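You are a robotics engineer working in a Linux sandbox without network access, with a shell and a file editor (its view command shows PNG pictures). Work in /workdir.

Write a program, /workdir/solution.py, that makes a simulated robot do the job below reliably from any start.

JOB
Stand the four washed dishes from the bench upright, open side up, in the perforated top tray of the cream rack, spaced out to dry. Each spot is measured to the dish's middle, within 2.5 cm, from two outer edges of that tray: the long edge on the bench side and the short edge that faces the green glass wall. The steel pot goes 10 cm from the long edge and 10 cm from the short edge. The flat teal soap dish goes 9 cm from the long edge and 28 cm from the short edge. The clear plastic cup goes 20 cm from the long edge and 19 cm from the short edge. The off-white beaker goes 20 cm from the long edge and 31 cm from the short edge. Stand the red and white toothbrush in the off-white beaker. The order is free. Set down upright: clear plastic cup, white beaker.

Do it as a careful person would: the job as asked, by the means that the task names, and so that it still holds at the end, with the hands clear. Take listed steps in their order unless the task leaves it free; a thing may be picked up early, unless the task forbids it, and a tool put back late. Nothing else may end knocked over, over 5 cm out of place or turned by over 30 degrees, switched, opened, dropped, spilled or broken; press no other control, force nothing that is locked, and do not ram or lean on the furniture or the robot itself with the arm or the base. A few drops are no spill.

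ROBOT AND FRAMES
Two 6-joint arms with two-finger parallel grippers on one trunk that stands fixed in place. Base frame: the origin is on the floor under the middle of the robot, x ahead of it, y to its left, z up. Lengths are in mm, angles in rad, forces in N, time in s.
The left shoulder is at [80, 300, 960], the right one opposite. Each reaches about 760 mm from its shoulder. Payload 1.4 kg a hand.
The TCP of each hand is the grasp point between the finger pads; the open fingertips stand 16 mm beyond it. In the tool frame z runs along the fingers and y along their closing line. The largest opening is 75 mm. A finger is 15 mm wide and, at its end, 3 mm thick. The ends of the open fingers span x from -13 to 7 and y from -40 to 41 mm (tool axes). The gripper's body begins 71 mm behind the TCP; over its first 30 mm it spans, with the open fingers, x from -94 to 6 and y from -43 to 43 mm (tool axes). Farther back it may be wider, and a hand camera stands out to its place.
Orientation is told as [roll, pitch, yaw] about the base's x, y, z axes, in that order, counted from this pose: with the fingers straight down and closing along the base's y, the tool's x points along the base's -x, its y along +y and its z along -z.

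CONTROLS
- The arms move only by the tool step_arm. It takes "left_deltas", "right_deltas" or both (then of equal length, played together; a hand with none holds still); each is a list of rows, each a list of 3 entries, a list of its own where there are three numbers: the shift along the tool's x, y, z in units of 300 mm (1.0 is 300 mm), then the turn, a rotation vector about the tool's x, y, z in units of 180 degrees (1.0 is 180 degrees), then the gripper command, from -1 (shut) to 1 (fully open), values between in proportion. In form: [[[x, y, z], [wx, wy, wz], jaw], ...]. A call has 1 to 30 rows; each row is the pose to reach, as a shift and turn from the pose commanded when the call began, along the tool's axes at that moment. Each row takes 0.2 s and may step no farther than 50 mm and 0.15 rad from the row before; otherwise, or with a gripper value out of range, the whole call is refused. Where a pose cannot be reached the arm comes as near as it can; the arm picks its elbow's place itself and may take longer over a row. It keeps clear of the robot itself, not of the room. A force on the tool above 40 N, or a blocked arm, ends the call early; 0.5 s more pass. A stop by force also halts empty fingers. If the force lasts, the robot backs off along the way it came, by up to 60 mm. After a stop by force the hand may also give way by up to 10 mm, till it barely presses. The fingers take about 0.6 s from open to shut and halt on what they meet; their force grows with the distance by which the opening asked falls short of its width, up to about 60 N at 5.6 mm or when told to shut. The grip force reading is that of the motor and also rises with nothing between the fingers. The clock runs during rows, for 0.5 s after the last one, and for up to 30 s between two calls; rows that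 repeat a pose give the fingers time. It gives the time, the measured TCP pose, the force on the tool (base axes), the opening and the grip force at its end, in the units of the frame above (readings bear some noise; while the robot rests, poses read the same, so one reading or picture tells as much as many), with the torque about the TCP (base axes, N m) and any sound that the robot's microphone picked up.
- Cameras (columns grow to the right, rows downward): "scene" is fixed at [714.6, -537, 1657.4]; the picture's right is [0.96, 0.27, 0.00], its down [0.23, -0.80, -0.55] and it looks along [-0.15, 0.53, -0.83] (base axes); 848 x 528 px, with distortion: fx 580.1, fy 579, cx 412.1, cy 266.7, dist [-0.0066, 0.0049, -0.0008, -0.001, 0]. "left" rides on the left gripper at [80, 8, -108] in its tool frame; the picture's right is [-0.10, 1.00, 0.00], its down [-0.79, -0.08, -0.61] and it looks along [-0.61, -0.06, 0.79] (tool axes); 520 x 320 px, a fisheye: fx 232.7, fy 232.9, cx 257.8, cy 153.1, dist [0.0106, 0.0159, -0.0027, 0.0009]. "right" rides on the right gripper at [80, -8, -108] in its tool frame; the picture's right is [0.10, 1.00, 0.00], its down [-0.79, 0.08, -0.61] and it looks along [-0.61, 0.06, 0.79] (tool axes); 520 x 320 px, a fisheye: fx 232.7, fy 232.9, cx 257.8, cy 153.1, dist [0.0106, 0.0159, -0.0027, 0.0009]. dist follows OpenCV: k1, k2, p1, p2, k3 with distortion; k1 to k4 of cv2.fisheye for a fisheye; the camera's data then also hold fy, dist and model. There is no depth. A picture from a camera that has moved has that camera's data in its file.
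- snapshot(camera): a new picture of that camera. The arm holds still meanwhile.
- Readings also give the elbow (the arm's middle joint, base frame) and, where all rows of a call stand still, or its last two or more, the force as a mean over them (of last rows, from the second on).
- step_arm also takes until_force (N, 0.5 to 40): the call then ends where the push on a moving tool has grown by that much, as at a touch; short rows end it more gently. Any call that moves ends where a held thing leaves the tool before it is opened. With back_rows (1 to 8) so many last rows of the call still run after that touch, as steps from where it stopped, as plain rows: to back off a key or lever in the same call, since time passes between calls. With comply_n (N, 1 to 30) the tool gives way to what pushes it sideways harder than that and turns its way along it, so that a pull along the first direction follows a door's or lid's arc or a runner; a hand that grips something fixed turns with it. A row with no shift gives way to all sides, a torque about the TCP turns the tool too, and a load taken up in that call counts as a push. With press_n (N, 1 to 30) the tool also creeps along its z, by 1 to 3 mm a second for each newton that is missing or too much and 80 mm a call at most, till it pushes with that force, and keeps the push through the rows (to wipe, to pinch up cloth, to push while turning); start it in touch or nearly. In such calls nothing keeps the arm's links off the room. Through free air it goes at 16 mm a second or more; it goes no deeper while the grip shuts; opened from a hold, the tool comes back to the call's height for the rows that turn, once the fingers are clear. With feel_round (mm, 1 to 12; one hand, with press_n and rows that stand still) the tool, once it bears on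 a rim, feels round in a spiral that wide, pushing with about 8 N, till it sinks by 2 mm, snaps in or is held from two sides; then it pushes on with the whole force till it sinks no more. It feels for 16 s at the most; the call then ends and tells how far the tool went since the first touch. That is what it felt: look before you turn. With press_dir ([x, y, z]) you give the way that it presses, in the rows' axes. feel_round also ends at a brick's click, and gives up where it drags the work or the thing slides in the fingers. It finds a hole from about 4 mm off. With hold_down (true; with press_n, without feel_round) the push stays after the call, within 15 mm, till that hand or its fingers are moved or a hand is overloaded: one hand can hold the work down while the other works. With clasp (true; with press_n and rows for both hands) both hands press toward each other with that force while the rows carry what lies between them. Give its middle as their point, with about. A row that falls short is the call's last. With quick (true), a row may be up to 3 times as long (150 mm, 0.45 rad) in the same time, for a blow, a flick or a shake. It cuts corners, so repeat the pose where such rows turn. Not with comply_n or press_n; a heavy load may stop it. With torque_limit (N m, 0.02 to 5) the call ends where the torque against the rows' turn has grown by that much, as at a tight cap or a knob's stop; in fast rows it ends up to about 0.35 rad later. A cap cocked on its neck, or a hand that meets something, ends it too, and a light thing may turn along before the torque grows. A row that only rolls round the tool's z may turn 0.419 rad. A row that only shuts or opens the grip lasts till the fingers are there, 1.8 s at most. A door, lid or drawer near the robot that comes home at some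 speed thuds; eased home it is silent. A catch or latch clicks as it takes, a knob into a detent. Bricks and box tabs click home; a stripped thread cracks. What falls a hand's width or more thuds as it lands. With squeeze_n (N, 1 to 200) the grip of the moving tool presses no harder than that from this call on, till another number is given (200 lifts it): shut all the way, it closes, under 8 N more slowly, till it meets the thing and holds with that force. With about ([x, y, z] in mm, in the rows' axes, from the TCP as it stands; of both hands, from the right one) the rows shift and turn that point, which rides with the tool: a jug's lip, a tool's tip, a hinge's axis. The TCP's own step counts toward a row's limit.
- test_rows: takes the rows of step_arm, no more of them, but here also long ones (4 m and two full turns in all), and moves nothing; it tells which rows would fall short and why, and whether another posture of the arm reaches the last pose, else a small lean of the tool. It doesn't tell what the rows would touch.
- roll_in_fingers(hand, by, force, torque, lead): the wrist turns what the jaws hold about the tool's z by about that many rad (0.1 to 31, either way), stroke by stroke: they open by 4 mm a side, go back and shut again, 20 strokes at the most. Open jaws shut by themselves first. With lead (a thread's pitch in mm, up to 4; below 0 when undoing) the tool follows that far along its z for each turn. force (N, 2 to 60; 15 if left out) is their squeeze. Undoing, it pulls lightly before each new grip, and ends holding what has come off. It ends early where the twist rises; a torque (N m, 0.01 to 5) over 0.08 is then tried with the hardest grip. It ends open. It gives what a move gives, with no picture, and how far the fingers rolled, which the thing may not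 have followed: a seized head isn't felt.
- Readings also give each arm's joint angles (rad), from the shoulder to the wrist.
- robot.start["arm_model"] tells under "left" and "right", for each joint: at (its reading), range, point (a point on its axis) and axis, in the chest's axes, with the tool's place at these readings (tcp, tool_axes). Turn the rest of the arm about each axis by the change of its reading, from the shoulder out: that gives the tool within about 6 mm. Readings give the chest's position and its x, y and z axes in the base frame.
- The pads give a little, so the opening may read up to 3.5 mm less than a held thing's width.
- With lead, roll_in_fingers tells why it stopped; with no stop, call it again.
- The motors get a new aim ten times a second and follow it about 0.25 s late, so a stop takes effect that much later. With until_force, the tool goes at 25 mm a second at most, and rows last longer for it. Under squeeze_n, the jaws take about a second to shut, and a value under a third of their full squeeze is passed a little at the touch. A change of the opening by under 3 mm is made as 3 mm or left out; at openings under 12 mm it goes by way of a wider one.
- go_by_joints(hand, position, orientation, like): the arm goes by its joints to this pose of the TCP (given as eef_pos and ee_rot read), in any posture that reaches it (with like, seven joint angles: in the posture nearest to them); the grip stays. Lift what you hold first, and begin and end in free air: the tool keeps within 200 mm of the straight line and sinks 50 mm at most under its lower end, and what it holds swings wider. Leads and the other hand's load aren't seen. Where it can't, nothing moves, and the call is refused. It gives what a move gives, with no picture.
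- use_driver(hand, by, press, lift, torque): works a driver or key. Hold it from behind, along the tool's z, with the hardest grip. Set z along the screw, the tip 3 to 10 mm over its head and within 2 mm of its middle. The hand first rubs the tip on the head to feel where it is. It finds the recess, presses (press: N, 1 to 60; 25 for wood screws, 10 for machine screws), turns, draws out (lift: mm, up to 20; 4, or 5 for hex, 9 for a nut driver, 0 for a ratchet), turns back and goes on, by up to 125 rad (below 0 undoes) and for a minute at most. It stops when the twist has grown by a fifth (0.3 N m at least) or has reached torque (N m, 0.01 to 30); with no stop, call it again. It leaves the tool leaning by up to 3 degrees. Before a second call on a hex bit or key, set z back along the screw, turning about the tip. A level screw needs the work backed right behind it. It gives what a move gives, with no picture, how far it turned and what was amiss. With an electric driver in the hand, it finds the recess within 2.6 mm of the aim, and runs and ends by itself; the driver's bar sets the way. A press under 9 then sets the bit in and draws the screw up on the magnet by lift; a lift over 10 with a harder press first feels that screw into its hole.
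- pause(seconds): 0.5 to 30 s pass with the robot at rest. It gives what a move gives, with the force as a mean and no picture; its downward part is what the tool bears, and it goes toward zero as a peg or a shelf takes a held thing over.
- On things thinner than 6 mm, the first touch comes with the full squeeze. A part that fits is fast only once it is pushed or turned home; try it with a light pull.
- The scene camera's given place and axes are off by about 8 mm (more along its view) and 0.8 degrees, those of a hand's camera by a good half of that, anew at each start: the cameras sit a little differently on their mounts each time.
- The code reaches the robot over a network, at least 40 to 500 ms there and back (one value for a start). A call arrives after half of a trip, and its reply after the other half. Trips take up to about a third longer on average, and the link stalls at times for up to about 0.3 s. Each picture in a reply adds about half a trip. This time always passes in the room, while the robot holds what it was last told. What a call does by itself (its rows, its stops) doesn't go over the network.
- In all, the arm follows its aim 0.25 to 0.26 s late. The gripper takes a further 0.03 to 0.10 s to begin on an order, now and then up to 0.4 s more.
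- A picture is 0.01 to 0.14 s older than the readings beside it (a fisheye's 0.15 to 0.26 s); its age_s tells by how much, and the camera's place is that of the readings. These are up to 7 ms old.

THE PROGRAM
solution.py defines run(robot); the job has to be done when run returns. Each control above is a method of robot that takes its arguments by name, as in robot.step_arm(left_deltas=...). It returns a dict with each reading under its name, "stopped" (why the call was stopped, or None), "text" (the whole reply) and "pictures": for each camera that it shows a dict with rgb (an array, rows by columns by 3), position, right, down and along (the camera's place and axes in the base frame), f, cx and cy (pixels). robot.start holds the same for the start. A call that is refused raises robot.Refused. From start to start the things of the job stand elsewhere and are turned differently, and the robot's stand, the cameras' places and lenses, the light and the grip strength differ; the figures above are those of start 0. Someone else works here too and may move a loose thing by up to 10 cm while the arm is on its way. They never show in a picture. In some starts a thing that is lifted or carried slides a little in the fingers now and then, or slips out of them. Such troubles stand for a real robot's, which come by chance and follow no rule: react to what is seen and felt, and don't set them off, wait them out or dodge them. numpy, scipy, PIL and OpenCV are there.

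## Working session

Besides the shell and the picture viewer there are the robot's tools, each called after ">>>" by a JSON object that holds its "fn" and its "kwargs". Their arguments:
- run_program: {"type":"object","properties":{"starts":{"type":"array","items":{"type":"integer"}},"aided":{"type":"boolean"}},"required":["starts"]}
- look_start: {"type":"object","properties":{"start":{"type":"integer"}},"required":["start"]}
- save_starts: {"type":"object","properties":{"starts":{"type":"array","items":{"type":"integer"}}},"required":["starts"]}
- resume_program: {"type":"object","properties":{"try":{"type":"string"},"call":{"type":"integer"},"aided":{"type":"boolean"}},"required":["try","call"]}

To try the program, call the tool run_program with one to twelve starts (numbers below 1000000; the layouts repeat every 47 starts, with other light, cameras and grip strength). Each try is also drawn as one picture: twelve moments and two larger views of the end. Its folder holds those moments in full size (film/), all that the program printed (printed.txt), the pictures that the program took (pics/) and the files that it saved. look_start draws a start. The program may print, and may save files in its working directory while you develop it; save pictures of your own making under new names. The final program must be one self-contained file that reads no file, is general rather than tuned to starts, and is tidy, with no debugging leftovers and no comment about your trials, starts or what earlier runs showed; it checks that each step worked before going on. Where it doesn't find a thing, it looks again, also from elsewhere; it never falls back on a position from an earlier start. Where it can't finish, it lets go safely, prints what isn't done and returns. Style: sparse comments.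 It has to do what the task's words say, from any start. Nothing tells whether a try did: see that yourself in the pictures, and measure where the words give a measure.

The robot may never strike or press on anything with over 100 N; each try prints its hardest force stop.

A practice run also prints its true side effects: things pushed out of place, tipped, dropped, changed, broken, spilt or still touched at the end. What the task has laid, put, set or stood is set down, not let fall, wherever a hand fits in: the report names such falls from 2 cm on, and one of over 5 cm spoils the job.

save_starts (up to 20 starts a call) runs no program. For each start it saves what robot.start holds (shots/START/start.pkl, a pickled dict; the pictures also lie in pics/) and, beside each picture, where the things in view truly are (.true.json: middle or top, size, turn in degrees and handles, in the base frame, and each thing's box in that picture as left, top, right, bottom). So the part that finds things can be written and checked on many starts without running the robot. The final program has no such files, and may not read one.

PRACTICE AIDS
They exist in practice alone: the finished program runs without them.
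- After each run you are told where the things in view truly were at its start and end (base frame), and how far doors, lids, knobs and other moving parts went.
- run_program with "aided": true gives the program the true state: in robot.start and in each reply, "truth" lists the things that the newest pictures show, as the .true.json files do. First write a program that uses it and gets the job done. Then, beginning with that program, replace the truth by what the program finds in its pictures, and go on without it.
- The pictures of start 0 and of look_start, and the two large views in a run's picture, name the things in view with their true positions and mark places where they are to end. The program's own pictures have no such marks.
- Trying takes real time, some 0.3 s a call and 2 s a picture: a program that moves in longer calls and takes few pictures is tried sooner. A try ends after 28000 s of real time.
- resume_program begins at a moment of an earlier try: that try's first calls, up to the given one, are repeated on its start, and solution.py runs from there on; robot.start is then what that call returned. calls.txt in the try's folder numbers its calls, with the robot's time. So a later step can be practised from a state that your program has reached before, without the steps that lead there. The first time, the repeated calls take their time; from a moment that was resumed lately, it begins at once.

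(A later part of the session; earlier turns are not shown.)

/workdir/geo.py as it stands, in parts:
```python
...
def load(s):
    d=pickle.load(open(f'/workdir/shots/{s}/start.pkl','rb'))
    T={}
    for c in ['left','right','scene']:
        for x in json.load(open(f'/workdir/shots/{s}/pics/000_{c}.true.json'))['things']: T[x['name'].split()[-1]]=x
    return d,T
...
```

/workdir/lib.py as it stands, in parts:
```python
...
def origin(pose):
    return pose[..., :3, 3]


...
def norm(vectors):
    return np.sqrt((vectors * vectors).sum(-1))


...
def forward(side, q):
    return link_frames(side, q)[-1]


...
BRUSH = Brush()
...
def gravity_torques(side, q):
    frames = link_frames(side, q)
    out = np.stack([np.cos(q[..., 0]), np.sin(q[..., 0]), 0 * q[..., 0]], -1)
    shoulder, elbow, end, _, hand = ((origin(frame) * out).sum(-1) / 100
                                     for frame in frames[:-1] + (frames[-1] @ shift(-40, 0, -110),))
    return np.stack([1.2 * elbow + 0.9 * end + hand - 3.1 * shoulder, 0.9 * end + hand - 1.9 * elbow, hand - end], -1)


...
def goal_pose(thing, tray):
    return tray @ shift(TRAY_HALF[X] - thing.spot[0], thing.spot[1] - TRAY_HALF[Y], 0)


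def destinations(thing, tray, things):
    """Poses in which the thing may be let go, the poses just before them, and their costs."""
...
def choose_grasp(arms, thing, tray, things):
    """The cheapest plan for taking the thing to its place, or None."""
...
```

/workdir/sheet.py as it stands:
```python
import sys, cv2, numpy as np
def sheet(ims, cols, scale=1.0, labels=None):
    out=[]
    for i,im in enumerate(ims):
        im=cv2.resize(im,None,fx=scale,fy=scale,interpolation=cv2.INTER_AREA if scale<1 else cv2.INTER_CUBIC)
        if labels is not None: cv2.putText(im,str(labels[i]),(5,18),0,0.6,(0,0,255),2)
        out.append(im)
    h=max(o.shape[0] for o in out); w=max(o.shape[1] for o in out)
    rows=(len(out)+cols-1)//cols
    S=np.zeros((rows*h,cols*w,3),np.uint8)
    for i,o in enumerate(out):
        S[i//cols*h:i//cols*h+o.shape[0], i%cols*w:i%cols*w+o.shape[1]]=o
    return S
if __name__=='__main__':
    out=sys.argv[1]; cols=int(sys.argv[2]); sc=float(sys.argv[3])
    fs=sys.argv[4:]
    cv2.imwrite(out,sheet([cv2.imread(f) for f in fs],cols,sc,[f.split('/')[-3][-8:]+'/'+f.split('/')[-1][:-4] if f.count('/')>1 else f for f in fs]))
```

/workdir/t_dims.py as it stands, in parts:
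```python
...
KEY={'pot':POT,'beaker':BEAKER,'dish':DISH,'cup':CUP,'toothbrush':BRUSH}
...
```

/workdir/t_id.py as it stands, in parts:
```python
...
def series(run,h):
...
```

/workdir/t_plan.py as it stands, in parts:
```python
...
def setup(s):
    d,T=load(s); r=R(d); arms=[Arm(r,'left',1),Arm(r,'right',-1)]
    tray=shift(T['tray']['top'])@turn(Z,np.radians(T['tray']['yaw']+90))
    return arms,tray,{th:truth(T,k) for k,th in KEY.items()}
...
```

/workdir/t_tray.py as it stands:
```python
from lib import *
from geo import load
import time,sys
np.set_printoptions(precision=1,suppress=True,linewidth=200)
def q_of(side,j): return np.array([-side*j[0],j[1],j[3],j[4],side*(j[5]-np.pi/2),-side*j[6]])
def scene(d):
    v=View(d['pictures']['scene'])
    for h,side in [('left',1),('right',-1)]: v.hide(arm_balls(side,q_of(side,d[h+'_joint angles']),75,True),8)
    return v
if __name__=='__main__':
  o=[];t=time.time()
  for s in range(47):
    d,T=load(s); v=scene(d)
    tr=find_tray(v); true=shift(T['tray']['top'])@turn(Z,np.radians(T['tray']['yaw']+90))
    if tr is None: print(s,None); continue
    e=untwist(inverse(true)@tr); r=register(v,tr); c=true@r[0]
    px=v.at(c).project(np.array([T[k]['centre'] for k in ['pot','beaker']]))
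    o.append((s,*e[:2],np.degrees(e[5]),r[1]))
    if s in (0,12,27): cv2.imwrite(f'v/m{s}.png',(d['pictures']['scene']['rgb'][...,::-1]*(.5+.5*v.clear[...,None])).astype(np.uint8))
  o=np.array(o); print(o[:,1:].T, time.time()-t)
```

```bash
cd /workdir && cat x_fric.py dbg.py verb.py build.py; cat t_id2.py
```

```text
import pickle
def run(robot):
    np.set_printoptions(precision=2,floatmode='fixed',sign=' ',suppress=True,linewidth=200)
    arms={'left':Arm(robot,'left',1),'right':Arm(robot,'right',-1)}
    out=[]
    def rq(arm,r):
        j=r[arm.name+'_joint angles']; s=arm.side
        return np.array([-s*j[0],j[1],j[3],j[4],s*(j[5]-np.pi/2),-s*j[6]])
    def go(tag,arm,qs):
        P=forward(arm.side,np.array(qs))
        rows=[[(s[:3]/300).tolist(),(s[3:]/np.pi).tolist(),1] for s in untwist(inverse(arm.command)@P)]
        r=robot.step_arm(**{arm.name+'_deltas':rows}); arm.command=P[-1]; arm.c=np.array(qs[-1])
        out.append((tag,arm.name,arm.c,rq(arm,r),r['time_s'],r[arm.name+'_wrist_force'],r[arm.name+'_moment']))
    def wait(tag,arm):
        r=robot.pause(seconds=.5); out.append((tag,arm.name,arm.c,rq(arm,r),r['time_s'],r[arm.name+'_wrist_force'],r[arm.name+'_moment']))
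    for name,posts in [('right',[(0,.85,.72,-.3,0,0),(0,-.1,2.0,.6,0,0)]),('left',[(0,.6,1.0,.1,0,0)])]:
        arm=arms[name]; arm.c=solve_joints(arm.side,arm.command)
        go('up',arm,np.linspace(arm.c,arm.c-[0,.35,0,0,0,0],6)[1:])
        for q in posts:
            q=np.array(q,float)
            go('travel',arm,np.linspace(arm.c,q,29)[1:])
            for k in range(3): wait('w',arm)
            for d in np.radians([[0,1,0,0,0,0],[0,0,1,0,0,0],[1,0,0,1,1,1]]):
                for s in [-.6]*6+[.6]*6:
                    go('step',arm,[arm.c+s*d]); wait('w',arm)
            for d in np.radians([[0,-5,7,-3,0,0],[0,5,-7,3,0,0]]):
                go('glide',arm,np.linspace(arm.c,arm.c+d,4)[1:])
                for k in range(3): wait('w',arm)
    pickle.dump(out,open('log.pkl','wb'))


# ================= DEBUG
import pickle, time, traceback
np.set_printoptions(precision=1, suppress=True, linewidth=200)
LOG = []
SEEN = {}
class Spy:
    def __init__(s, r): s.r = r; s.start = r.start; s.n = 0; s.pics = 0; s.note(r.start)
    def note(s, out):
        for t in out.get('truth') or []: SEEN[t['name'].split()[-1]] = t
    def __getattr__(s, k):
        def f(**kw):
            out = getattr(s.r, k)(**kw); s.n += 1; s.note(out)
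            LOG.append((s.n, k, kw, {a: b for a, b in out.items() if a != 'arm_model'}))
            if out.get('stopped'): print(f'#{s.n} STOPPED', out['stopped'])
            extra = [l for l in out['text'].split('\n') if l and not l.startswith(('time_s', 'left', 'right', 'chest'))]
            if extra and k != 'snapshot': print(f'#{s.n} TEXT', extra[:3])
            return out
        return f
def wrap(owner, name, after):
    get = (lambda: globals()[name]) if owner is None else (lambda: getattr(owner, name))
    inner = get()
    def f(*a, **k):
        t = time.time(); r = inner(*a, **k); after(r, time.time() - t, *a, **k); return r
    if owner is None: globals()[name] = f
    else: setattr(owner, name, f)
def d6(p): e = untwist(p); return np.r_[e[:3], np.degrees(e[3:])]
def miss(arm): return origin(arm.tool) - origin(forward(arm.side, arm.aim))
KEYS = {POT: 'pot', DISH: 'dish', CUP: 'cup', BEAKER: 'beaker', BRUSH: 'toothbrush'}
def versus(thing, pose):
    t = SEEN.get(KEYS[thing]); tr = SEEN.get('tray')
    if not t or not tr: return ''
    true = shift(tr['top']) @ turn(Z, np.radians(tr['yaw'] + 90))
    mid = [0, 3, 5.] if thing is BRUSH else [0, 0, thing.height / 2]
    return f"err {apply(inverse(JOB.tray) @ pose, np.array([mid]))[0] - apply(inverse(true), np.array([t['centre']], float))[0]} tilt {t['tilt']}/{np.degrees(np.arccos(abs(pose[2, 0 if thing is BRUSH else 2]))):.0f}"
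def say(*a): print(f'#{SPY.n}', *a, flush=True)
VERBOSE = globals().get('VERBOSE', 1)
def _send(r, t, arm, aims, *a, **k):
    if VERBOSE > 1: say('   send', len(aims), 'miss', miss(arm), 'q', np.degrees(arm.joints - arm.aim).round(2).tolist(), 'F', arm.reading[arm.name + '_wrist_force'], 'gap', arm.gap, arm.reading[arm.name + '_finger_force'])
wrap(Arm, 'send', _send)
wrap(Arm, 'grip', lambda r, t, arm, o, *a, **k: say('grip', o, 'gap', arm.gap, 'F', arm.reading[arm.name + '_finger_force'], 'miss', miss(arm)))
def _fit(r, t, views, thing, pose, spread, tints=None, **k):
    if thing in KEYS and views[0].fisheye and not tints:
        say('fit', thing.name, f'q {r[1]:.2f} seen {r[2]}', 'moved', d6(inverse(pose) @ r[0]), versus(thing, r[0]))
        FITS.append((SPY.n, KEYS[thing], [v.pose for v in views], pose, r, views[0].tool))
FITS = []
wrap(None, 'fit', _fit)
wrap(None, 'choose_grasp', lambda r, t, arms, thing, tray, things: say('PLAN', thing.name, r and (r.arm.name, f'cost {r.cost:.1f} tilt {np.degrees(np.arccos(-(things[thing] @ r.arrival)[2, 2])):.0f} askew {norm(d6(r.held @ r.arrival)[3:]):.0f}', origin(r.arrival).round().tolist())))
wrap(Job, 'calibrate', lambda r, t, job: say('CAL', f'{t:.0f}s', origin(job.tray), np.degrees(heading(job.tray)).round(1), SEEN.get('tray'), [(np.degrees(a.errors[:6]), a.errors[6:9] * 1000, a.errors[9:12]) for a in job.arms]))
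wrap(Job, 'survey', lambda r, t, job, *a, **k: say('SURVEY', [(KEYS[th], origin(inverse(job.tray) @ p).round().tolist(), versus(th, p)) for th, p in job.things.items() if th in KEYS]))
def run(robot):
    global SPY, JOB
    SPY = Spy(robot); t = time.time()
    try:
        JOB = Job(SPY); JOB.work()
    except Exception:
        print(traceback.format_exc())
    print('time', time.time() - t, 'cpu', time.process_time(), 'calls', SPY.n)
    pickle.dump(dict(log=LOG, fits=FITS, tray=JOB.tray, scene=JOB.scene.pose, errors=[a.errors for a in JOB.arms], start=dict(robot.start)), open('log.pkl', 'wb'))
VERBOSE = 2
import glob,sys
def source(extra=()):
    return ''.join(open(f).read() for f in sorted(glob.glob('/workdir/src/*.py'))+list(extra))
if __name__=='__main__':
    open('/workdir/lib.py','w').write(source())
    open('/workdir/solution.py','w').write(source(sys.argv[1:]).rstrip()+'\n')
from t_id import *
side,S=series(sys.argv[1],sys.argv[2])
np.set_printoptions(precision=2,floatmode='fixed',sign=' ')
pq=S[0]['q']; pc=S[0]['c'][-1]
for s in S[int(sys.argv[3]):int(sys.argv[4])]:
    print(s['n'],f"{len(s['c']):2d} el{s['q'][2]:.2f}",'dc',np.degrees(s['c'][-1]-pc)[1:4],'dq',np.degrees(s['q']-pq)[1:4],'c-q',np.degrees(s['c'][-1]-s['q']), 'cart',untwist(inverse(forward(side,s['q']))@s['P'][-1])[:3].round(1)); pq=s['q']; pc=s['c'][-1]
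```

```bash
cd /workdir && cat > t_fr.py <<'EOF'
import pickle, numpy as np
np.set_printoptions(precision=2,floatmode='fixed',sign=' ',suppress=True,linewidth=200)
L=pickle.load(open('runs/009_start3/log.pkl','rb'))
pq=None;pt=0
for i,(tag,name,c,q,t,F,M) in enumerate(L):
    c=np.degrees(c);q=np.degrees(q)
    dq=q-pq if pq is not None else q*0
    if tag=='w' and abs(dq).max()<0.07 : pq=q; pt=t; print('   .  ', f'{abs(dq).max():.2f}'); continue
    print(i,tag,name[0],f'{t-pt:.2f}','c-q',c-q,'dq',dq,'F',np.round(F,1).tolist()); pq=q;pt=t
EOF
python3 t_fr.py | head -150
```

```text
0 up r 1.90 c-q [-0.12 -0.87  0.81 -0.54  0.01 -0.07] dq [ 0.00  0.00  0.00  0.00 -0.00 -0.00] F [2.0, -0.7, -0.2]
1 travel r 6.40 c-q [ 0.00  0.80 -0.57 -0.17 -0.10 -0.11] dq [ -0.40  40.39 -50.76 -77.12   0.52   0.29] F [1.4, 0.4, 1.5]
2 w r 1.40 c-q [ 0.00  0.69 -0.57 -0.17 -0.10 -0.11] dq [ 0.00  0.11  0.00  0.00  0.00  0.00] F [-4.3, -0.3, 0.1]
   .   0.00
   .   0.00
5 step r 1.00 c-q [ 0.00 -0.08  0.46 -0.52  0.01 -0.11] dq [ 0.00  0.17 -1.03  0.34 -0.11  0.00] F [2.4, -0.5, 0.8]
6 w r 1.40 c-q [ 0.00 -0.08  0.46 -0.52 -0.10  0.00] dq [ 0.00  0.00  0.00  0.00  0.11 -0.11] F [-3.6, 0.6, -0.6]
7 step r 1.00 c-q [ 0.00 -0.68  0.63 -0.29 -0.10 -0.11] dq [ 0.00  0.00 -0.17 -0.23  0.00  0.11] F [10.2, 0.6, 4.3]
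8 w r 1.30 c-q [ 0.11 -0.68  0.63 -0.29 -0.10 -0.11] dq [-0.11  0.00  0.00  0.00  0.00  0.00] F [5.1, -0.2, 2.1]
9 step r 1.10 c-q [ 0.00 -1.28  0.63 -0.29 -0.10 -0.11] dq [ 0.11  0.00  0.00  0.00  0.00  0.00] F [-6.7, -0.2, -3.8]
   .   0.06
11 step r 1.20 c-q [ 0.00 -1.43  0.74 -0.40 -0.10 -0.11] dq [ 0.00 -0.40 -0.11  0.11  0.00  0.00] F [1.8, -0.2, -0.7]
   .   0.00
13 step r 1.00 c-q [ 0.00 -1.28  0.57 -0.29  0.01 -0.17] dq [ 0.00 -0.74  0.17 -0.11 -0.11  0.06] F [-5.7, 0.1, -3.7]
14 w r 1.30 c-q [ 0.00 -1.28  0.57 -0.29 -0.10 -0.17] dq [ 0.00  0.00  0.00  0.00  0.11  0.00] F [1.4, 0.3, -0.6]
15 step r 1.20 c-q [ 0.11 -1.31  0.57 -0.57 -0.10 -0.17] dq [-0.11 -0.57  0.00  0.29  0.00  0.00] F [-7.4, 0.4, -4.6]
   .   0.00
17 step r 1.20 c-q [ 0.11 -0.71  0.34 -0.52 -0.22 -0.17] dq [ 0.00  0.00  0.23 -0.06  0.11  0.00] F [-6.1, 0.2, -3.0]
18 w r 1.30 c-q [ 0.11 -0.71  0.23 -0.52 -0.22 -0.17] dq [ 0.00  0.00  0.11  0.00  0.00  0.00] F [1.0, 0.5, -1.2]
19 step r 1.00 c-q [ 0.11 -0.11  0.17 -0.29 -0.22 -0.17] dq [ 0.00  0.00  0.06 -0.23  0.00  0.00] F [-7.3, 0.4, -3.7]
20 w r 1.40 c-q [ 0.11 -0.11  0.17 -0.17 -0.22 -0.17] dq [ 0.00  0.00  0.00 -0.11  0.00  0.00] F [-4.0, -0.1, -1.7]
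21 step r 1.10 c-q [ 0.11  0.38  0.46 -0.57 -0.10 -0.17] dq [ 0.00  0.11 -0.29  0.40 -0.11  0.00] F [-11.1, -0.1, -4.3]
22 w r 1.30 c-q [ 0.00  0.38  0.57 -0.57 -0.10 -0.17] dq [ 0.11  0.00 -0.11  0.00  0.00  0.00] F [-4.6, 0.2, -1.1]
23 step r 1.10 c-q [ 0.00  0.18  0.46 -0.29 -0.10 -0.17] dq [ 0.00  0.80  0.11 -0.29  0.00  0.00] F [-9.0, 0.8, -2.8]
24 w r 1.30 c-q [ 0.00  0.29  0.46 -0.29 -0.10 -0.17] dq [ 0.00 -0.11  0.00  0.00  0.00  0.00] F [-6.1, 0.0, -1.6]
25 step r 1.10 c-q [ 0.00  0.60  0.34  0.11 -0.10 -0.17] dq [ 0.00  0.29  0.11 -0.40  0.00  0.00] F [0.1, -0.4, -0.1]
   .   0.00
27 step r 1.10 c-q [ 0.00  0.52  0.23  0.11 -0.10 -0.17] dq [ 0.00  0.69  0.11  0.00  0.00  0.00] F [-5.0, 0.5, -1.2]
28 w r 1.30 c-q [ 0.00  0.40  0.23  0.11 -0.10 -0.17] dq [ 0.00  0.11  0.00  0.00  0.00  0.00] F [-6.0, -0.3, -0.9]
29 step r 1.00 c-q [ 0.00  0.40  0.14  0.23 -0.10 -0.17] dq [ 0.00  0.00 -0.52 -0.11  0.00  0.00] F [4.6, 0.3, 1.9]
30 w r 1.40 c-q [ 0.00  0.40  0.14  0.11 -0.10 -0.17] dq [ 0.00  0.00  0.00  0.11  0.00  0.00] F [-1.1, 0.3, 0.4]
31 step r 1.00 c-q [ 0.11  0.23  0.46 -0.29 -0.22 -0.17] dq [-0.11  0.17 -0.92  0.40  0.11  0.00] F [1.9, 0.5, 1.2]
32 w r 1.40 c-q [ 0.11  0.23  0.46 -0.40 -0.10 -0.17] dq [ 0.00  0.00  0.00  0.11 -0.11  0.00] F [-2.8, -0.2, 0.4]
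33 step r 1.20 c-q [ 0.11  0.23  0.03 -0.29 -0.10 -0.17] dq [ 0.00  0.00 -0.17 -0.11  0.00  0.00] F [-6.5, -0.3, 0.1]
34 w r 1.30 c-q [ 0.11  0.23  0.15 -0.40 -0.10 -0.17] dq [ 0.00  0.00 -0.11  0.11  0.00  0.00] F [-6.3, 0.5, -1.6]
35 step r 1.00 c-q [ 0.11  0.23 -0.22 -0.40 -0.22 -0.11] dq [ 0.00  0.00 -0.23  0.00  0.11 -0.06] F [-6.1, 0.8, -3.1]
   .   0.00
37 step r 1.00 c-q [ 0.11  0.23 -0.25 -0.52 -0.10 -0.17] dq [ 0.00  0.00 -0.57  0.11 -0.11  0.06] F [-2.8, 0.1, -2.4]
   .   0.00
39 step r 1.10 c-q [ 0.11  0.23  0.75 -0.29 -0.10 -0.17] dq [ 0.00  0.00 -1.60 -0.23  0.00  0.00] F [9.5, -0.1, 4.5]
40 w r 1.40 c-q [ 0.11  0.11  0.64 -0.17 -0.10 -0.17] dq [ 0.00  0.11  0.11 -0.11  0.00  0.00] F [3.0, -0.7, 2.0]
41 step r 1.20 c-q [ 0.11  0.11  0.67 -0.17 -0.22 -0.11] dq [ 0.00  0.00  0.57  0.00  0.11 -0.06] F [-13.0, 0.0, -4.8]
   .   0.06
43 step r 1.10 c-q [ 0.11  0.00  1.15 -0.29 -0.10 -0.17] dq [ 0.00  0.11  0.11  0.11 -0.11  0.00] F [1.1, 0.0, 1.5]
44 w r 1.30 c-q [ 0.11  0.00  0.98 -0.29 -0.10 -0.17] dq [ 0.00  0.00  0.17  0.00  0.00  0.00] F [2.8, -0.3, 1.7]
45 step r 1.10 c-q [ 0.17  0.00  1.47 -0.40 -0.22 -0.11] dq [-0.06  0.00  0.11  0.11  0.11 -0.06] F [-5.8, -0.3, -2.0]
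46 w r 1.30 c-q [ 0.11  0.00  1.47 -0.52 -0.22 -0.11] dq [ 0.06  0.00  0.00  0.11  0.00  0.00] F [1.1, -0.3, 1.7]
47 step r 1.00 c-q [ 0.11  0.00  1.66 -0.80 -0.10 -0.11] dq [ 0.00  0.00  0.40  0.29 -0.11  0.00] F [-0.7, -0.2, 0.2]
48 w r 1.30 c-q [ 0.11 -0.11  1.66 -0.80 -0.22 -0.11] dq [ 0.00  0.11  0.00  0.00  0.11  0.00] F [1.0, -0.3, 0.8]
49 step r 1.00 c-q [ 0.11 -0.11  0.95 -0.80 -0.10 -0.11] dq [ 0.00  0.00  1.32  0.00 -0.11  0.00] F [-13.2, 0.3, -4.7]
50 w r 1.30 c-q [ 0.00 -0.11  0.95 -0.97 -0.10 -0.11] dq [ 0.11  0.00  0.00  0.17  0.00  0.00] F [-3.1, -0.2, -2.1]
51 step r 1.00 c-q [ 0.00 -0.17  1.66 -0.97 -0.10  0.00] dq [ 0.00  0.06 -0.11  0.00  0.00 -0.11] F [-2.2, -0.2, 0.7]
52 w r 1.40 c-q [ 0.00 -0.11  1.66 -0.97 -0.10 -0.11] dq [ 0.00 -0.06  0.00  0.00  0.00  0.11] F [-1.0, 0.8, 1.0]
53 step r 1.10 c-q [-0.20 -0.17  1.55 -1.12 -0.07 -0.31] dq [-0.40  0.06  0.11 -0.46 -0.63 -0.40] F [3.9, -0.1, 3.3]
54 w r 1.30 c-q [-0.20 -0.17  1.55 -1.17 -0.19 -0.31] dq [ 0.00  0.00  0.00  0.06  0.11  0.00] F [2.2, 1.3, 0.6]
55 step r 1.10 c-q [-0.11 -0.29  1.78 -1.49 -0.27 -0.28] dq [-0.69  0.11 -0.23 -0.29 -0.52 -0.63] F [-2.1, 0.1, -1.2]
   .   0.00
57 step r 1.00 c-q [-0.20 -0.29  1.83 -1.28 -0.30 -0.31] dq [-0.52  0.00 -0.06 -0.80 -0.57 -0.57] F [5.2, -0.6, 3.0]
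58 w r 1.30 c-q [-0.20 -0.29  1.78 -1.28 -0.41 -0.31] dq [ 0.00  0.00  0.06  0.00  0.11  0.00] F [-1.1, 0.7, 0.5]
59 step r 1.00 c-q [-0.22 -0.29  1.78 -1.48 -0.33 -0.11] dq [-0.57  0.00  0.00 -0.40 -0.69 -0.80] F [3.1, 1.3, 1.2]
60 w r 1.30 c-q [-0.22 -0.40  1.78 -1.48 -0.33 -0.11] dq [ 0.00  0.11  0.00  0.00  0.00  0.00] F [-1.5, 0.1, 0.3]
61 step r 1.00 c-q [-0.19 -0.40  1.83 -1.51  0.11 -0.19] dq [-0.63  0.00 -0.06 -0.57 -1.03 -0.52] F [2.6, -0.3, 2.0]
62 w r 1.40 c-q [-0.19 -0.40  1.83 -1.40 -0.01 -0.19] dq [ 0.00  0.00  0.00 -0.11  0.11  0.00] F [-7.0, 0.3, -1.6]
63 step r 1.10 c-q [-0.10 -0.40  1.83 -1.77 -0.21 -0.62] dq [-0.69  0.00  0.00 -0.23 -0.40 -0.17] F [-6.9, 0.3, -1.1]
64 w r 1.30 c-q [-0.10 -0.52  1.83 -1.71 -0.21 -0.62] dq [ 0.00  0.11  0.00 -0.06  0.00  0.00] F [-6.5, 0.1, -2.2]
65 step r 1.10 c-q [ 0.21 -0.52  1.95 -1.17  0.22 -0.19] dq [ 0.29  0.00 -0.11  0.06  0.17  0.17] F [5.5, -0.8, 2.9]
66 w r 1.30 c-q [ 0.21 -0.52  1.95 -1.17  0.22 -0.08] dq [ 0.00  0.00  0.00  0.00  0.00 -0.11] F [2.1, -0.2, 2.7]
67 step r 1.10 c-q [ 0.29 -0.52  1.78 -1.08  0.19  0.01] dq [ 0.52  0.00  0.17  0.52  0.63  0.52] F [-7.0, 0.5, -3.0]
68 w r 1.30 c-q [ 0.18 -0.52  1.78 -0.97  0.19  0.01] dq [ 0.11  0.00  0.00 -0.11  0.00  0.00] F [-1.6, -0.7, -1.4]
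69 step r 1.00 c-q [ 0.21 -0.40  1.78 -0.77  0.50  0.09] dq [ 0.57 -0.11  0.00  0.40  0.29  0.52] F [-3.2, -0.6, -1.9]
70 w r 1.30 c-q [ 0.21 -0.52  1.78 -0.88  0.50  0.09] dq [ 0.00  0.11  0.00  0.11  0.00  0.00] F [-3.8, 0.8, -0.3]
71 step r 1.00 c-q [ 0.12 -0.52  1.83 -0.80  0.59  0.29] dq [ 0.69  0.00 -0.06  0.52  0.52  0.40] F [2.5, -0.9, 0.7]
   .   0.00
73 step r 1.00 c-q [ 0.09 -0.40  1.83 -1.00  0.61  0.37] dq [ 0.63 -0.11  0.00  0.80  0.57  0.52] F [-9.1, -0.1, -2.7]
   .   0.00
75 step r 1.10 c-q [ 0.29 -0.52  1.78 -0.69  0.18  0.17] dq [ 0.40  0.11  0.06  0.29  1.03  0.80] F [1.4, 0.1, -1.6]
76 w r 1.40 c-q [ 0.29 -0.52  1.78 -0.92  0.13  0.17] dq [ 0.00  0.00  0.00  0.23  0.06  0.00] F [0.9, -0.5, 0.4]
77 glide r 1.50 c-q [ 0.29 -1.91  2.07 -1.80  0.13  0.00] dq [ 0.00 -3.61  6.70 -2.12  0.00  0.17] F [9.0, -0.8, 2.3]
   .   0.00
   .   0.00
80 w r 1.30 c-q [ 0.29 -1.79  2.07 -1.80  0.13  0.00] dq [ 0.00 -0.11  0.00  0.00  0.00  0.00] F [9.5, -0.6, 2.3]
81 glide r 1.40 c-q [ 0.29  0.23  0.46  0.29  0.01  0.00] dq [ 0.00  2.98 -5.39  0.92  0.11  0.00] F [-9.1, -0.5, -3.5]
   .   0.00
   .   0.00
84 w r 1.30 c-q [ 0.29  0.23  0.57  0.29  0.01  0.00] dq [ 0.00  0.00 -0.11  0.00  0.00  0.00] F [-7.9, 0.4, -2.2]
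85 travel r 6.40 c-q [ 0.11 -0.74  0.80  0.06  0.01  0.00] dq [  0.17 -53.46  73.11  51.80   0.00   0.00] F [6.5, -0.8, 1.5]
   .   0.00
   .   0.00
88 w r 1.30 c-q [ 0.11 -0.74  0.69  0.06  0.01  0.00] dq [ 0.00  0.00  0.11  0.00  0.00  0.00] F [3.5, -0.4, 0.9]
89 step r 1.10 c-q [ 0.00 -0.71  0.52  0.00  0.01  0.00] dq [ 0.11 -0.63  0.17  0.06  0.00  0.00] F [2.8, -0.8, 0.1]
90 w r 1.30 c-q [ 0.11 -0.71  0.52  0.00  0.01  0.00] dq [-0.11  0.00  0.00  0.00  0.00  0.00] F [2.5, -0.9, 1.4]
91 step r 1.00 c-q [ 0.00 -0.86  0.57  0.00  0.01  0.00] dq [ 0.11 -0.46 -0.06  0.00  0.00  0.00] F [2.7, -0.6, 0.0]
   .   0.06
93 step r 1.00 c-q [ 0.11 -1.06  0.57 -0.11 -0.10  0.00] dq [-0.11 -0.40 -0.06  0.11  0.11  0.00] F [2.2, -0.5, -0.3]
94 w r 1.40 c-q [ 0.11 -1.06  0.57 -0.11  0.01  0.00] dq [ 0.00  0.00  0.00  0.00 -0.11  0.00] F [1.3, 0.0, -0.7]
95 step r 1.00 c-q [ 0.00 -0.74  0.57 -0.11  0.13  0.00] dq [ 0.11 -0.92  0.00  0.00 -0.11  0.00] F [2.2, -0.3, 0.3]
   .   0.00
97 step r 1.00 c-q [ 0.11 -1.05  0.57 -0.23  0.01  0.00] dq [-0.11 -0.29  0.00  0.11  0.11  0.00] F [0.6, -0.7, -1.6]
   .   0.00
99 step r 1.00 c-q [ 0.11 -0.91  0.69 -0.23  0.13  0.00] dq [ 0.00 -0.74 -0.11  0.00 -0.11  0.00] F [0.4, 0.1, -1.1]
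   .   0.00
101 step r 1.10 c-q [ 0.11 -0.31  0.57 -0.23  0.13  0.00] dq [ 0.00  0.00  0.11  0.00  0.00  0.00] F [0.9, -0.8, 1.2]
   .   0.00
103 step r 1.00 c-q [ 0.00  0.06  0.57 -0.23  0.18  0.00] dq [ 0.11  0.23  0.00  0.00 -0.06  0.00] F [-3.1, -0.5, -1.1]
104 w r 1.40 c-q [ 0.00  0.18  0.57 -0.23  0.18  0.00] dq [ 0.00 -0.11  0.00  0.00  0.00  0.00] F [-1.7, -0.2, 0.2]
105 step r 1.00 c-q [ 0.11  0.09  0.57 -0.23  0.13  0.00] dq [-0.11  0.69  0.00  0.00  0.06  0.00] F [-0.5, 0.4, 0.1]
   .   0.00
107 step r 1.10 c-q [ 0.11  0.06  0.57 -0.11  0.13  0.00] dq [ 0.00  0.63  0.00 -0.11  0.00  0.00] F [-1.9, -0.4, 0.4]
   .   0.00
109 step r 1.00 c-q [ 0.11 -0.03  0.52 -0.11  0.13  0.00] dq [ 0.00  0.69  0.06  0.00  0.00  0.00] F [0.1, -0.5, 0.7]
   .   0.00
111 step r 1.10 c-q [ 0.17 -0.11  0.52 -0.34  0.13  0.00] dq [-0.06  0.69  0.00  0.23  0.00  0.00] F [-1.8, 0.2, -0.5]
   .   0.06
113 step r 1.10 c-q [ 0.17 -0.23  0.20 -0.34 -0.10  0.00] dq [-0.06  0.11 -0.29  0.00  0.23  0.00] F [0.6, -0.4, -0.1]
   .   0.00
115 step r 1.00 c-q [ 0.29 -0.23  0.18 -0.34 -0.10  0.00] dq [-0.11  0.00 -0.57  0.00  0.00  0.00] F [-3.3, 0.6, -2.6]
116 w r 1.40 c-q [ 0.17 -0.23  0.18 -0.34 -0.10  0.00] dq [ 0.11  0.00  0.00  0.00  0.00  0.00] F [-2.7, 0.5, -2.1]
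117 step r 1.00 c-q [ 0.11 -0.34 -0.02 -0.34 -0.10  0.00] dq [ 0.06  0.11 -0.40  0.00  0.00  0.00] F [-1.1, -0.3, -1.1]
   .   0.00
119 step r 1.00 c-q [ 0.11 -0.34 -0.22 -0.23  0.01  0.00] dq [ 0.00  0.00 -0.40 -0.11 -0.11  0.00] F [-1.9, -0.5, -1.9]
   .   0.00
121 step r 1.00 c-q [ 0.11 -0.34 -0.02 -0.23  0.01  0.00] dq [ 0.00  0.00 -0.80  0.00  0.00  0.00] F [-2.3, 0.7, -1.6]
   .   0.00
123 step r 1.00 c-q [ 0.17 -0.34 -0.33 -0.23  0.01  0.00] dq [-0.06  0.00 -0.29  0.00  0.00  0.00] F [-1.6, 0.5, -2.5]
124 w r 1.30 c-q [ 0.11 -0.34 -0.22 -0.23  0.01  0.00] dq [ 0.06  0.00 -0.11  0.00  0.00  0.00] F [-2.0, 0.4, -2.0]
125 step r 1.00 c-q [ 0.00 -0.34  0.27 -0.23  0.01 -0.11] dq [ 0.11  0.00  0.11  0.00  0.00  0.11] F [-0.3, 0.0, -0.5]
126 w r 1.30 c-q [ 0.00 -0.34  0.38 -0.23  0.01 -0.11] dq [ 0.00  0.00 -0.11  0.00  0.00  0.00] F [-1.2, -0.6, -1.0]
127 step r 1.00 c-q [ 0.00 -0.34  0.81 -0.34  0.13 -0.11] dq [ 0.00  0.00  0.17  0.11 -0.11  0.00] F [-1.6, -1.1, -0.7]
   .   0.00
129 step r 1.00 c-q [ 0.00 -0.34  0.78 -0.23  0.13 -0.11] dq [ 0.00  0.00  0.63 -0.11  0.00  0.00] F [1.9, 0.3, 0.7]
130 w r 1.40 c-q [ 0.00 -0.34  0.78 -0.23  0.13  0.00] dq [ 0.00  0.00  0.00  0.00  0.00 -0.11] F [1.0, -0.8, 1.8]
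131 step r 1.00 c-q [-0.11 -0.34  0.92 -0.34  0.13 -0.11] dq [ 0.11  0.00  0.46  0.11  0.00  0.11] F [-2.0, -1.1, -0.7]
132 w r 1.30 c-q [ 0.00 -0.34  0.92 -0.23  0.13  0.00] dq [-0.11  0.00  0.00 -0.11  0.00 -0.11] F [0.2, -0.9, 0.4]
133 step r 1.10 c-q [ 0.00 -0.34  1.00 -0.34  0.01 -0.11] dq [ 0.00  0.00  0.52  0.11  0.11  0.11] F [1.1, -0.3, 0.7]
134 w r 1.30 c-q [ 0.00 -0.34  1.00 -0.34  0.01  0.00] dq [ 0.00  0.00  0.00  0.00  0.00 -0.11] F [0.8, 0.2, 0.1]
135 step r 1.10 c-q [ 0.11 -0.34  1.09 -0.40  0.01  0.00] dq [-0.11  0.00  0.52  0.06  0.00  0.00] F [0.0, 0.4, 0.3]
   .   0.00
137 step r 1.00 c-q [-0.31 -0.34  0.92 -0.71 -0.19 -0.49] dq [-0.17  0.00  0.17 -0.29 -0.40 -0.11] F [1.9, 0.7, 1.4]
138 w r 1.30 c-q [-0.31 -0.34  0.92 -0.71 -0.07 -0.49] dq [ 0.00  0.00  0.00  0.00 -0.11  0.00] F [2.0, 0.9, 1.3]
139 step r 1.00 c-q [-0.40 -0.34  0.92 -0.91 -0.27 -0.40] dq [-0.52  0.00  0.00 -0.40 -0.40 -0.69] F [2.0, 1.4, 1.2]
140 w r 1.30 c-q [-0.40 -0.34  0.92 -0.80 -0.27 -0.40] dq [ 0.00  0.00  0.00 -0.11  0.00  0.00] F [1.9, 0.2, 0.5]
141 step r 1.00 c-q [-0.42 -0.23  0.80 -0.94 -0.01 -0.42] dq [-0.57 -0.11  0.11 -0.46 -0.86 -0.57] F [2.0, 0.1, 2.3]
142 w r 1.40 c-q [-0.42 -0.34  0.80 -0.94 -0.01 -0.42] dq [ 0.00  0.11  0.00  0.00  0.00  0.00] F [2.0, 0.6, 2.1]
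143 step r 1.00 c-q [-0.39 -0.34  0.80 -1.31 -0.33 -0.51] dq [-0.63  0.00  0.00 -0.23 -0.29 -0.52] F [-1.1, 1.1, 0.2]
144 w r 1.40 c-q [-0.39 -0.34  0.80 -1.31 -0.21 -0.51] dq [ 0.00  0.00  0.00  0.00 -0.11  0.00] F [0.3, 1.2, 0.3]
145 step r 1.00 c-q [-0.31 -0.34  0.80 -0.71 -0.18 -0.42] dq [-0.69  0.00  0.00 -1.20 -0.63 -0.69] F [1.0, 0.2, 1.8]
   .   0.00
147 step r 1.10 c-q [-0.28 -0.34  0.69 -0.62 -0.09 -0.39] dq [-0.63  0.00  0.11 -0.69 -0.69 -0.63] F [3.8, 0.2, 2.3]
148 w r 1.40 c-q [-0.28 -0.34  0.69 -0.74 -0.09 -0.39] dq [ 0.00  0.00  0.00  0.11  0.00  0.00] F [1.5, -0.5, 1.5]
149 step r 1.00 c-q [-0.02 -0.34  0.69 -0.31  0.22  0.09] dq [ 0.34  0.00  0.00  0.17  0.29  0.11] F [-0.6, 0.0, -1.6]
```

```bash
cd /workdir && cat t_id.py | head -40; ls runs; python3 build.py; cat > t_fr2.py <<'EOF'
from t_id import *
from scipy.optimize import minimize
np.set_printoptions(precision=2,suppress=True,linewidth=200)
seqs=[]
for a in ('left','right'):
    side,S=series('008_start3',a) if True else None
    seqs.append((side,[(s['c'],s['q']) for s in S]))
L=pickle.load(open('runs/009_start3/log.pkl','rb'))
for a,side in (('left',1),('right',-1)):
    seqs.append((side,[(c[None],q) for tag,n,c,q,*_ in L if n==a and tag!='w']))
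def errs(p,upd):
    out=[]
    for side,S in seqs:
        lead=np.zeros(6); pc=S[0][0][-1]; pq=S[0][1]
        for cs,q in S[1:]:
            sag=pc-pq-lead; c0=pc
            for c in cs:
                tq=abs(gravity_torques(side,c))
                F=np.radians(np.abs(p[:6])+np.r_[0,p[6:9]*tq/10,0,0])
                lead=np.clip(lead+c-pc,-F,F); pc=c
            pred=pc-sag-lead
            e=origin(forward(side,pred))-origin(forward(side,q))
            out.append(np.r_[e,norm(origin(forward(side,pc))-origin(forward(side,c0)))])
            if upd:
                moved=q-pq
                lead=np.where(abs(moved)>np.radians(.25),np.sign(moved)*F,lead) if len(cs)<6 else lead
            pq=q
    return np.array(out)
def cost(p,upd):
    e=errs(p,upd); return np.minimum(norm(e[:,:3]),10).mean()
for upd in (0,1):
  for p in (np.zeros(9),np.r_[.18,.42,.38,.3,.24,.3,0,0,0],np.r_[.18,.2,.3,.3,.24,.3,.45,.3,0]):
    e=errs(p,upd); n=norm(e[:,:3]); print(upd,p,'mean',n.mean().round(2),'pct',np.percentile(n,[50,90,99]), 'short',n[e[:,3]<30].mean().round(2),'long',n[e[:,3]>30].mean().round(2))
print(gravity_torques(-1,np.array([0,.85,.72,-.3,0,0])),gravity_torques(-1,np.array([0,-.1,2,.6,0,0])))
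r=minimize(cost,np.r_[.18,.2,.3,.3,.24,.3,.45,.3,0.1],args=(0,),method='Powell',options=dict(maxfev=250,xtol=.02))
print(r.x,r.fun); e=errs(r.x,0); n=norm(e[:,:3]); print(np.percentile(n,[50,90,99]))
EOF
python3 t_fr2.py
```

```text
from t_tray import *
import pickle
from sheet import sheet
np.set_printoptions(precision=2)
def pose_of(d,h):
    p=shift(d[h+'_eef_pos']); p[:3,:3]=Rotation.from_euler('xyz',d[h+'_ee_rot']).as_matrix(); return p@FINGERS_DOWN
def jac(side,q):
    T=forward(side,q); D=forward(side,q+1e-5*np.eye(6))
    return np.c_[(origin(D)-origin(T))/1000,Rotation.from_matrix(D[:,:3,:3]@T[:3,:3].T).as_rotvec()].T/1e-5
def series(run,h):
    L=pickle.load(open(f'runs/{run}/log.pkl','rb')); side=1 if h=='left' else -1
    cmd=pose_of(L['start'],h); out=[]
    for n,k,kw,r in L['log']:
        if k!='step_arm' or h+'_deltas' not in kw: continue
        rows=np.array([np.r_[np.array(a)*300,np.array(b)*np.pi] for a,b,_ in kw[h+'_deltas']])
        P=cmd@twist(rows); cmd=P[-1]; q=q_of(side,r[h+'_joint angles'])
        out.append(dict(n=n,P=P,c=solve_joints(side,P),q=q,qp=solve_joints(side,pose_of(r,h)),tau=jac(side,q).T@np.r_[r[h+'_wrist_force'],r[h+'_moment']],gap=r[h+'_finger_gap'],t=r['time_s']))
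    return side,out
def scat(x,y,c,xr,yr,title,W=230):
    im=np.full((W,W,3),255,np.uint8)
    cv2.line(im,(W//2,0),(W//2,W),(200,200,200)); cv2.line(im,(0,W//2),(W,W//2),(200,200,200))
    for a,b,k in zip(x,y,c): cv2.circle(im,(int(W/2*(1+np.clip(a/xr,-.98,.98))),int(W/2*(1-np.clip(b/yr,-.98,.98)))),2,(int(255*k),0,int(255*(1-k))),-1)
    cv2.putText(im,f'{title} x{xr} y{yr}',(2,12),0,.4,(0,0,0)); cv2.rectangle(im,(0,0),(W-1,W-1),(0,0,0)); return im
if __name__=='__main__':
    ims=[]
    for k,h in enumerate(['left','right']):
        side,S=series(sys.argv[1],h)
        e=np.degrees([s['c'][-1]-s['q'] for s in S]); tau=np.array([s['tau'] for s in S]); el=np.clip(np.array([s['q'][2] for s in S])-.5,0,1)
        print('qp-q',np.degrees([s['qp']-s['q'] for s in S]).std(0))
        dq=np.degrees(np.diff([S[0]['q']]+[s['q'] for s in S],axis=0))
        ims+=[scat(e[:,j],tau[:,j],el,1.5,[2,2,2,.3,.3,.3][j],f'{h[0]}{j} tau/(c-q)') for j in range(6)]
        ims+=[scat(dq[:,j],e[:,j],el,2,1.5,f'{h[0]}{j} (c-q)/dq') for j in range(6)]
    cv2.imwrite('v/a.png',sheet(ims,6))
004_start0
005_start12
005_start6
006_start0
008_start3
009_start3
0 [0. 0. 0. 0. 0. 0. 0. 0. 0.] mean 4.5 pct [ 3.24  8.78 21.95] short 3.82 long 7.86
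0 [0.18 0.42 0.38 0.3  0.24 0.3  0.   0.   0.  ] mean 3.03 pct [ 2.25  6.33 15.12] short 2.59 long 5.22
0 [0.18 0.2  0.3  0.3  0.24 0.3  0.45 0.3  0.  ] mean 2.64 pct [ 1.94  5.43 10.51] short 2.38 long 3.94
1 [0. 0. 0. 0. 0. 0. 0. 0. 0.] mean 4.5 pct [ 3.24  8.78 21.95] short 3.82 long 7.86
1 [0.18 0.42 0.38 0.3  0.24 0.3  0.   0.   0.  ] mean 3.04 pct [ 2.28  6.25 15.11] short 2.6 long 5.18
1 [0.18 0.2  0.3  0.3  0.24 0.3  0.45 0.3  0.  ] mean 2.64 pct [1.93 5.48 9.65] short 2.4 long 3.81
[12.06  5.91  1.26] [4.7  5.52 0.75]
[ 0.11 -0.19  0.21  0.2   0.16 -0.02  0.52  0.31  0.56] 2.4456359894073407
[1.88 4.98 9.71]
```

```bash
cd /workdir
cat t_plan.py; cat t_search.py; grep -h "TEXT\|short" runs/00[4-8]*/printed.txt | cut -c1-260 | sort | uniq | head; python3 -c "
import pickle
s=pickle.load(open('shots/0/start.pkl','rb'))
for j in s['arm_model']['left']['joints'] if 'joints' in s['arm_model']['left'] else s['arm_model']['left'].items(): print(j)
"
```

```text
from t_dims import *
class R:
    def __init__(s,d): s.start=d
def setup(s):
    d,T=load(s); r=R(d); arms=[Arm(r,'left',1),Arm(r,'right',-1)]
    tray=shift(T['tray']['top'])@turn(Z,np.radians(T['tray']['yaw']+90))
    return arms,tray,{th:truth(T,k) for k,th in KEY.items()}
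if __name__=='__main__':
  order=[KEY[k] for k in sys.argv[2].split(',')]
  for s in eval(sys.argv[1]):
    arms,tray,things=setup(s); out=f'{s:2d} {origin(tray)[:2]}'; t=time.time()
    for th in order:
        b=choose_grasp(arms,th,tray,things)
        if b is None: out+=f' | {th.name[-4:]} NONE            '
        else:
            tool=things[th]@b.arrival; ask=np.degrees(norm(untwist(b.held@b.arrival)[3:]))
            out+=f' | {th.name[-4:]} {b.arm.name[0]} c{b.cost:4.1f} t{np.degrees(np.arccos(-tool[2,2])):2.0f} a{ask:2.0f} {b.arrival[0,3] if th is BRUSH else b.width:3.0f}'
        if th is BRUSH: things[th]=destinations(th,tray,things)[0][0]
        else: things[th]=goal_pose(th,tray)
    print(out,f'{time.time()-t:.1f}s',flush=True)
from t_dims import *
np.set_printoptions(precision=2)
from sheet import sheet
ims=[];lab=[]
def show(v,rgb,items,c,half=60,sc=2.5):
    im=cv2.resize(rgb[...,::-1],None,fx=sc,fy=sc,interpolation=cv2.INTER_CUBIC)
    for th,p in items:
        for u in v.project(apply(p,th.outline(origin(inverse(p)@v.pose))[0].reshape(-1,3))): cv2.circle(im,tuple(((u+.5)*sc-.5).round().astype(int).tolist()),1,(0,255,0),-1)
    return cv2.getRectSubPix(im,(int(2*half*sc),)*2,tuple((v.project(c[None])[0]*sc).tolist()))
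R={k:[] for k in KEY}; t=time.time()
for s in range(int(sys.argv[1]),int(sys.argv[2])):
    (s,v,tr,T),=prep([s]); v.bench=bench_colour(v,tr)
    for k,th in KEY.items():
        true=truth(T,k)
        if v.sees(apply(true,th.balls[:,:3])).mean()<.8: continue
        r=search(v,th,tint_map(v,th),bench_cells(tr))
        if not r: print(s,k,'none'); continue
        if k in('pot','beaker','dish'): v0=copy.copy(v); v.hide_thing(th,r[0][1])
        e=untwist(inverse(true)@r[0][1]); a=0 if th.is_round else np.degrees(e[5]); a=(a+90)%180-90 if k=='dish' else a
        d=origin(inverse(tr)@r[0][1])-origin(inverse(tr)@true)
        false=max([m for m,p in r if norm(origin(p)-origin(true))>30]+[0])
        R[k].append((d[0],d[1],a,r[0][0],false))
        if norm(d)>3.5 or abs(a)>3 or r[0][0]<false+.1:
            print(s,k,np.array(R[k][-1])); ims.append(show(v,load(s)[0]['pictures']['scene']['rgb'],[(th,r[0][1])],origin(true))); lab.append(s)
for k in R:
    a=np.array(R[k]); print(k,'mean',a.mean(0),'sd',a.std(0),'min merit',np.sort(a[:,3])[:4],'max false',np.sort(a[:,4])[-4:])
print(time.time()-t)
if ims: cv2.imwrite('v/a.png',sheet(ims[:18],6,labels=lab))
('at', [0.00681, 0.46478, 0.0, 1.62787, 1.04615, 1.57621, -0.00314])
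('range', [[-2.58309, 3.01942], [-1.53589, 2.05949], [0.0, 0.0], [0.03491, 3.05433], [-1.53589, 1.53589], [0.03491, 3.10669], [-2.05949, 2.05949]])
('point', [[60.0, 300.0, -40.9], [80.0, 299.8, 0.0], [80.0, 299.8, 0.0], [198.3, 299.0, 236.0], [440.6, 297.4, 165.9], [480.3, 297.1, 92.0], [440.9, 297.6, 56.6]])
('axis', [[0.0, 0.0, -1.0], [0.0069, 1.0, 0.0], [0.0, 0.0, 0.0], [0.0069, 1.0, 0.0], [0.0069, 1.0, 0.0], [1.0, -0.0069, 0.0026], [-0.0027, -0.0054, 1.0]])
('slides', [False, False, False, False, False, False, False])
('tcp', [397.3, 298.7, -74.6])
('tool_axes', [[-0.9999, 0.01, -0.0026], [0.01, 0.9999, 0.0054], [0.0027, 0.0054, -1.0]])
```

```bash
cd /workdir && cp lib.py lib_old.py && cat > t_order.py <<'EOF'
from t_plan import *
res={}
for o in sys.argv[1:]:
  order=[KEY[k] for k in o.split(',')]; rows=[]
  for s in range(47):
    arms,tray,things=setup(s); c=[]
    for th in order:
        b=choose_grasp(arms,th,tray,things); c.append(b.cost if b else 99)
        if th is BRUSH: things[th]=destinations(th,tray,things)[0][0]
        else: things[th]=goal_pose(th,tray)
    rows.append(c)
  rows=np.array(rows); np.save(f'v/order_{o}.npy',rows)
  print(o,'mean',np.minimum(rows,20).mean(0).round(1),'over 8:',[(s,o.split(',')[k],round(rows[s,k],1)) for s,k in zip(*np.nonzero(rows>9.5))],flush=True)
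EOF
(python3 t_order.py cup,beaker,pot,dish,toothbrush cup,beaker,toothbrush,pot,dish > v/o1.txt 2>&1 &) ; (python3 t_order.py dish,cup,beaker,pot,toothbrush cup,beaker,dish,pot,toothbrush > v/o2.txt 2>&1 &) ; sleep 5; grep -n "short" -r runs/*/printed.txt runs/*/calls.txt | head -5; python3 - <<'EOF'
import pickle
L=pickle.load(open('/workdir/runs/008_start3/log.pkl','rb'))
print([ (n,k,kw.get('camera')) for n,k,kw,r in L['log'] if k=='snapshot'])
print(L['log'][5][3]['text'][:600]); print(L['log'][5][3].keys())
EOF
```

```text
[(6, 'snapshot', 'left'), (8, 'snapshot', 'left'), (10, 'snapshot', 'left'), (12, 'snapshot', 'left'), (14, 'snapshot', 'left'), (16, 'snapshot', 'left'), (18, 'snapshot', 'left'), (21, 'snapshot', 'right'), (23, 'snapshot', 'right'), (25, 'snapshot', 'right'), (27, 'snapshot', 'right'), (29, 'snapshot', 'right'), (31, 'snapshot', 'right'), (33, 'snapshot', 'right'), (35, 'snapshot', 'scene'), (36, 'snapshot', 'scene'), (39, 'snapshot', 'right'), (58, 'snapshot', 'right'), (61, 'snapshot', 'right'), (74, 'snapshot', 'scene'), (77, 'snapshot', 'left'), (81, 'snapshot', 'scene'), (84, 'snapshot', 'right'), (103, 'snapshot', 'right'), (107, 'snapshot', 'right'), (123, 'snapshot', 'scene'), (126, 'snapshot', 'right'), (141, 'snapshot', 'right'), (147, 'snapshot', 'right'), (167, 'snapshot', 'scene'), (170, 'snapshot', 'right'), (183, 'snapshot', 'right'), (187, 'snapshot', 'right'), (201, 'snapshot', 'scene'), (204, 'snapshot', 'left'), (219, 'snapshot', 'left'), (224, 'snapshot', 'left'), (238, 'snapshot', 'scene')]
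taken
dict_keys(['stopped', 'text', 'taken', 'truth', 'pictures'])
```

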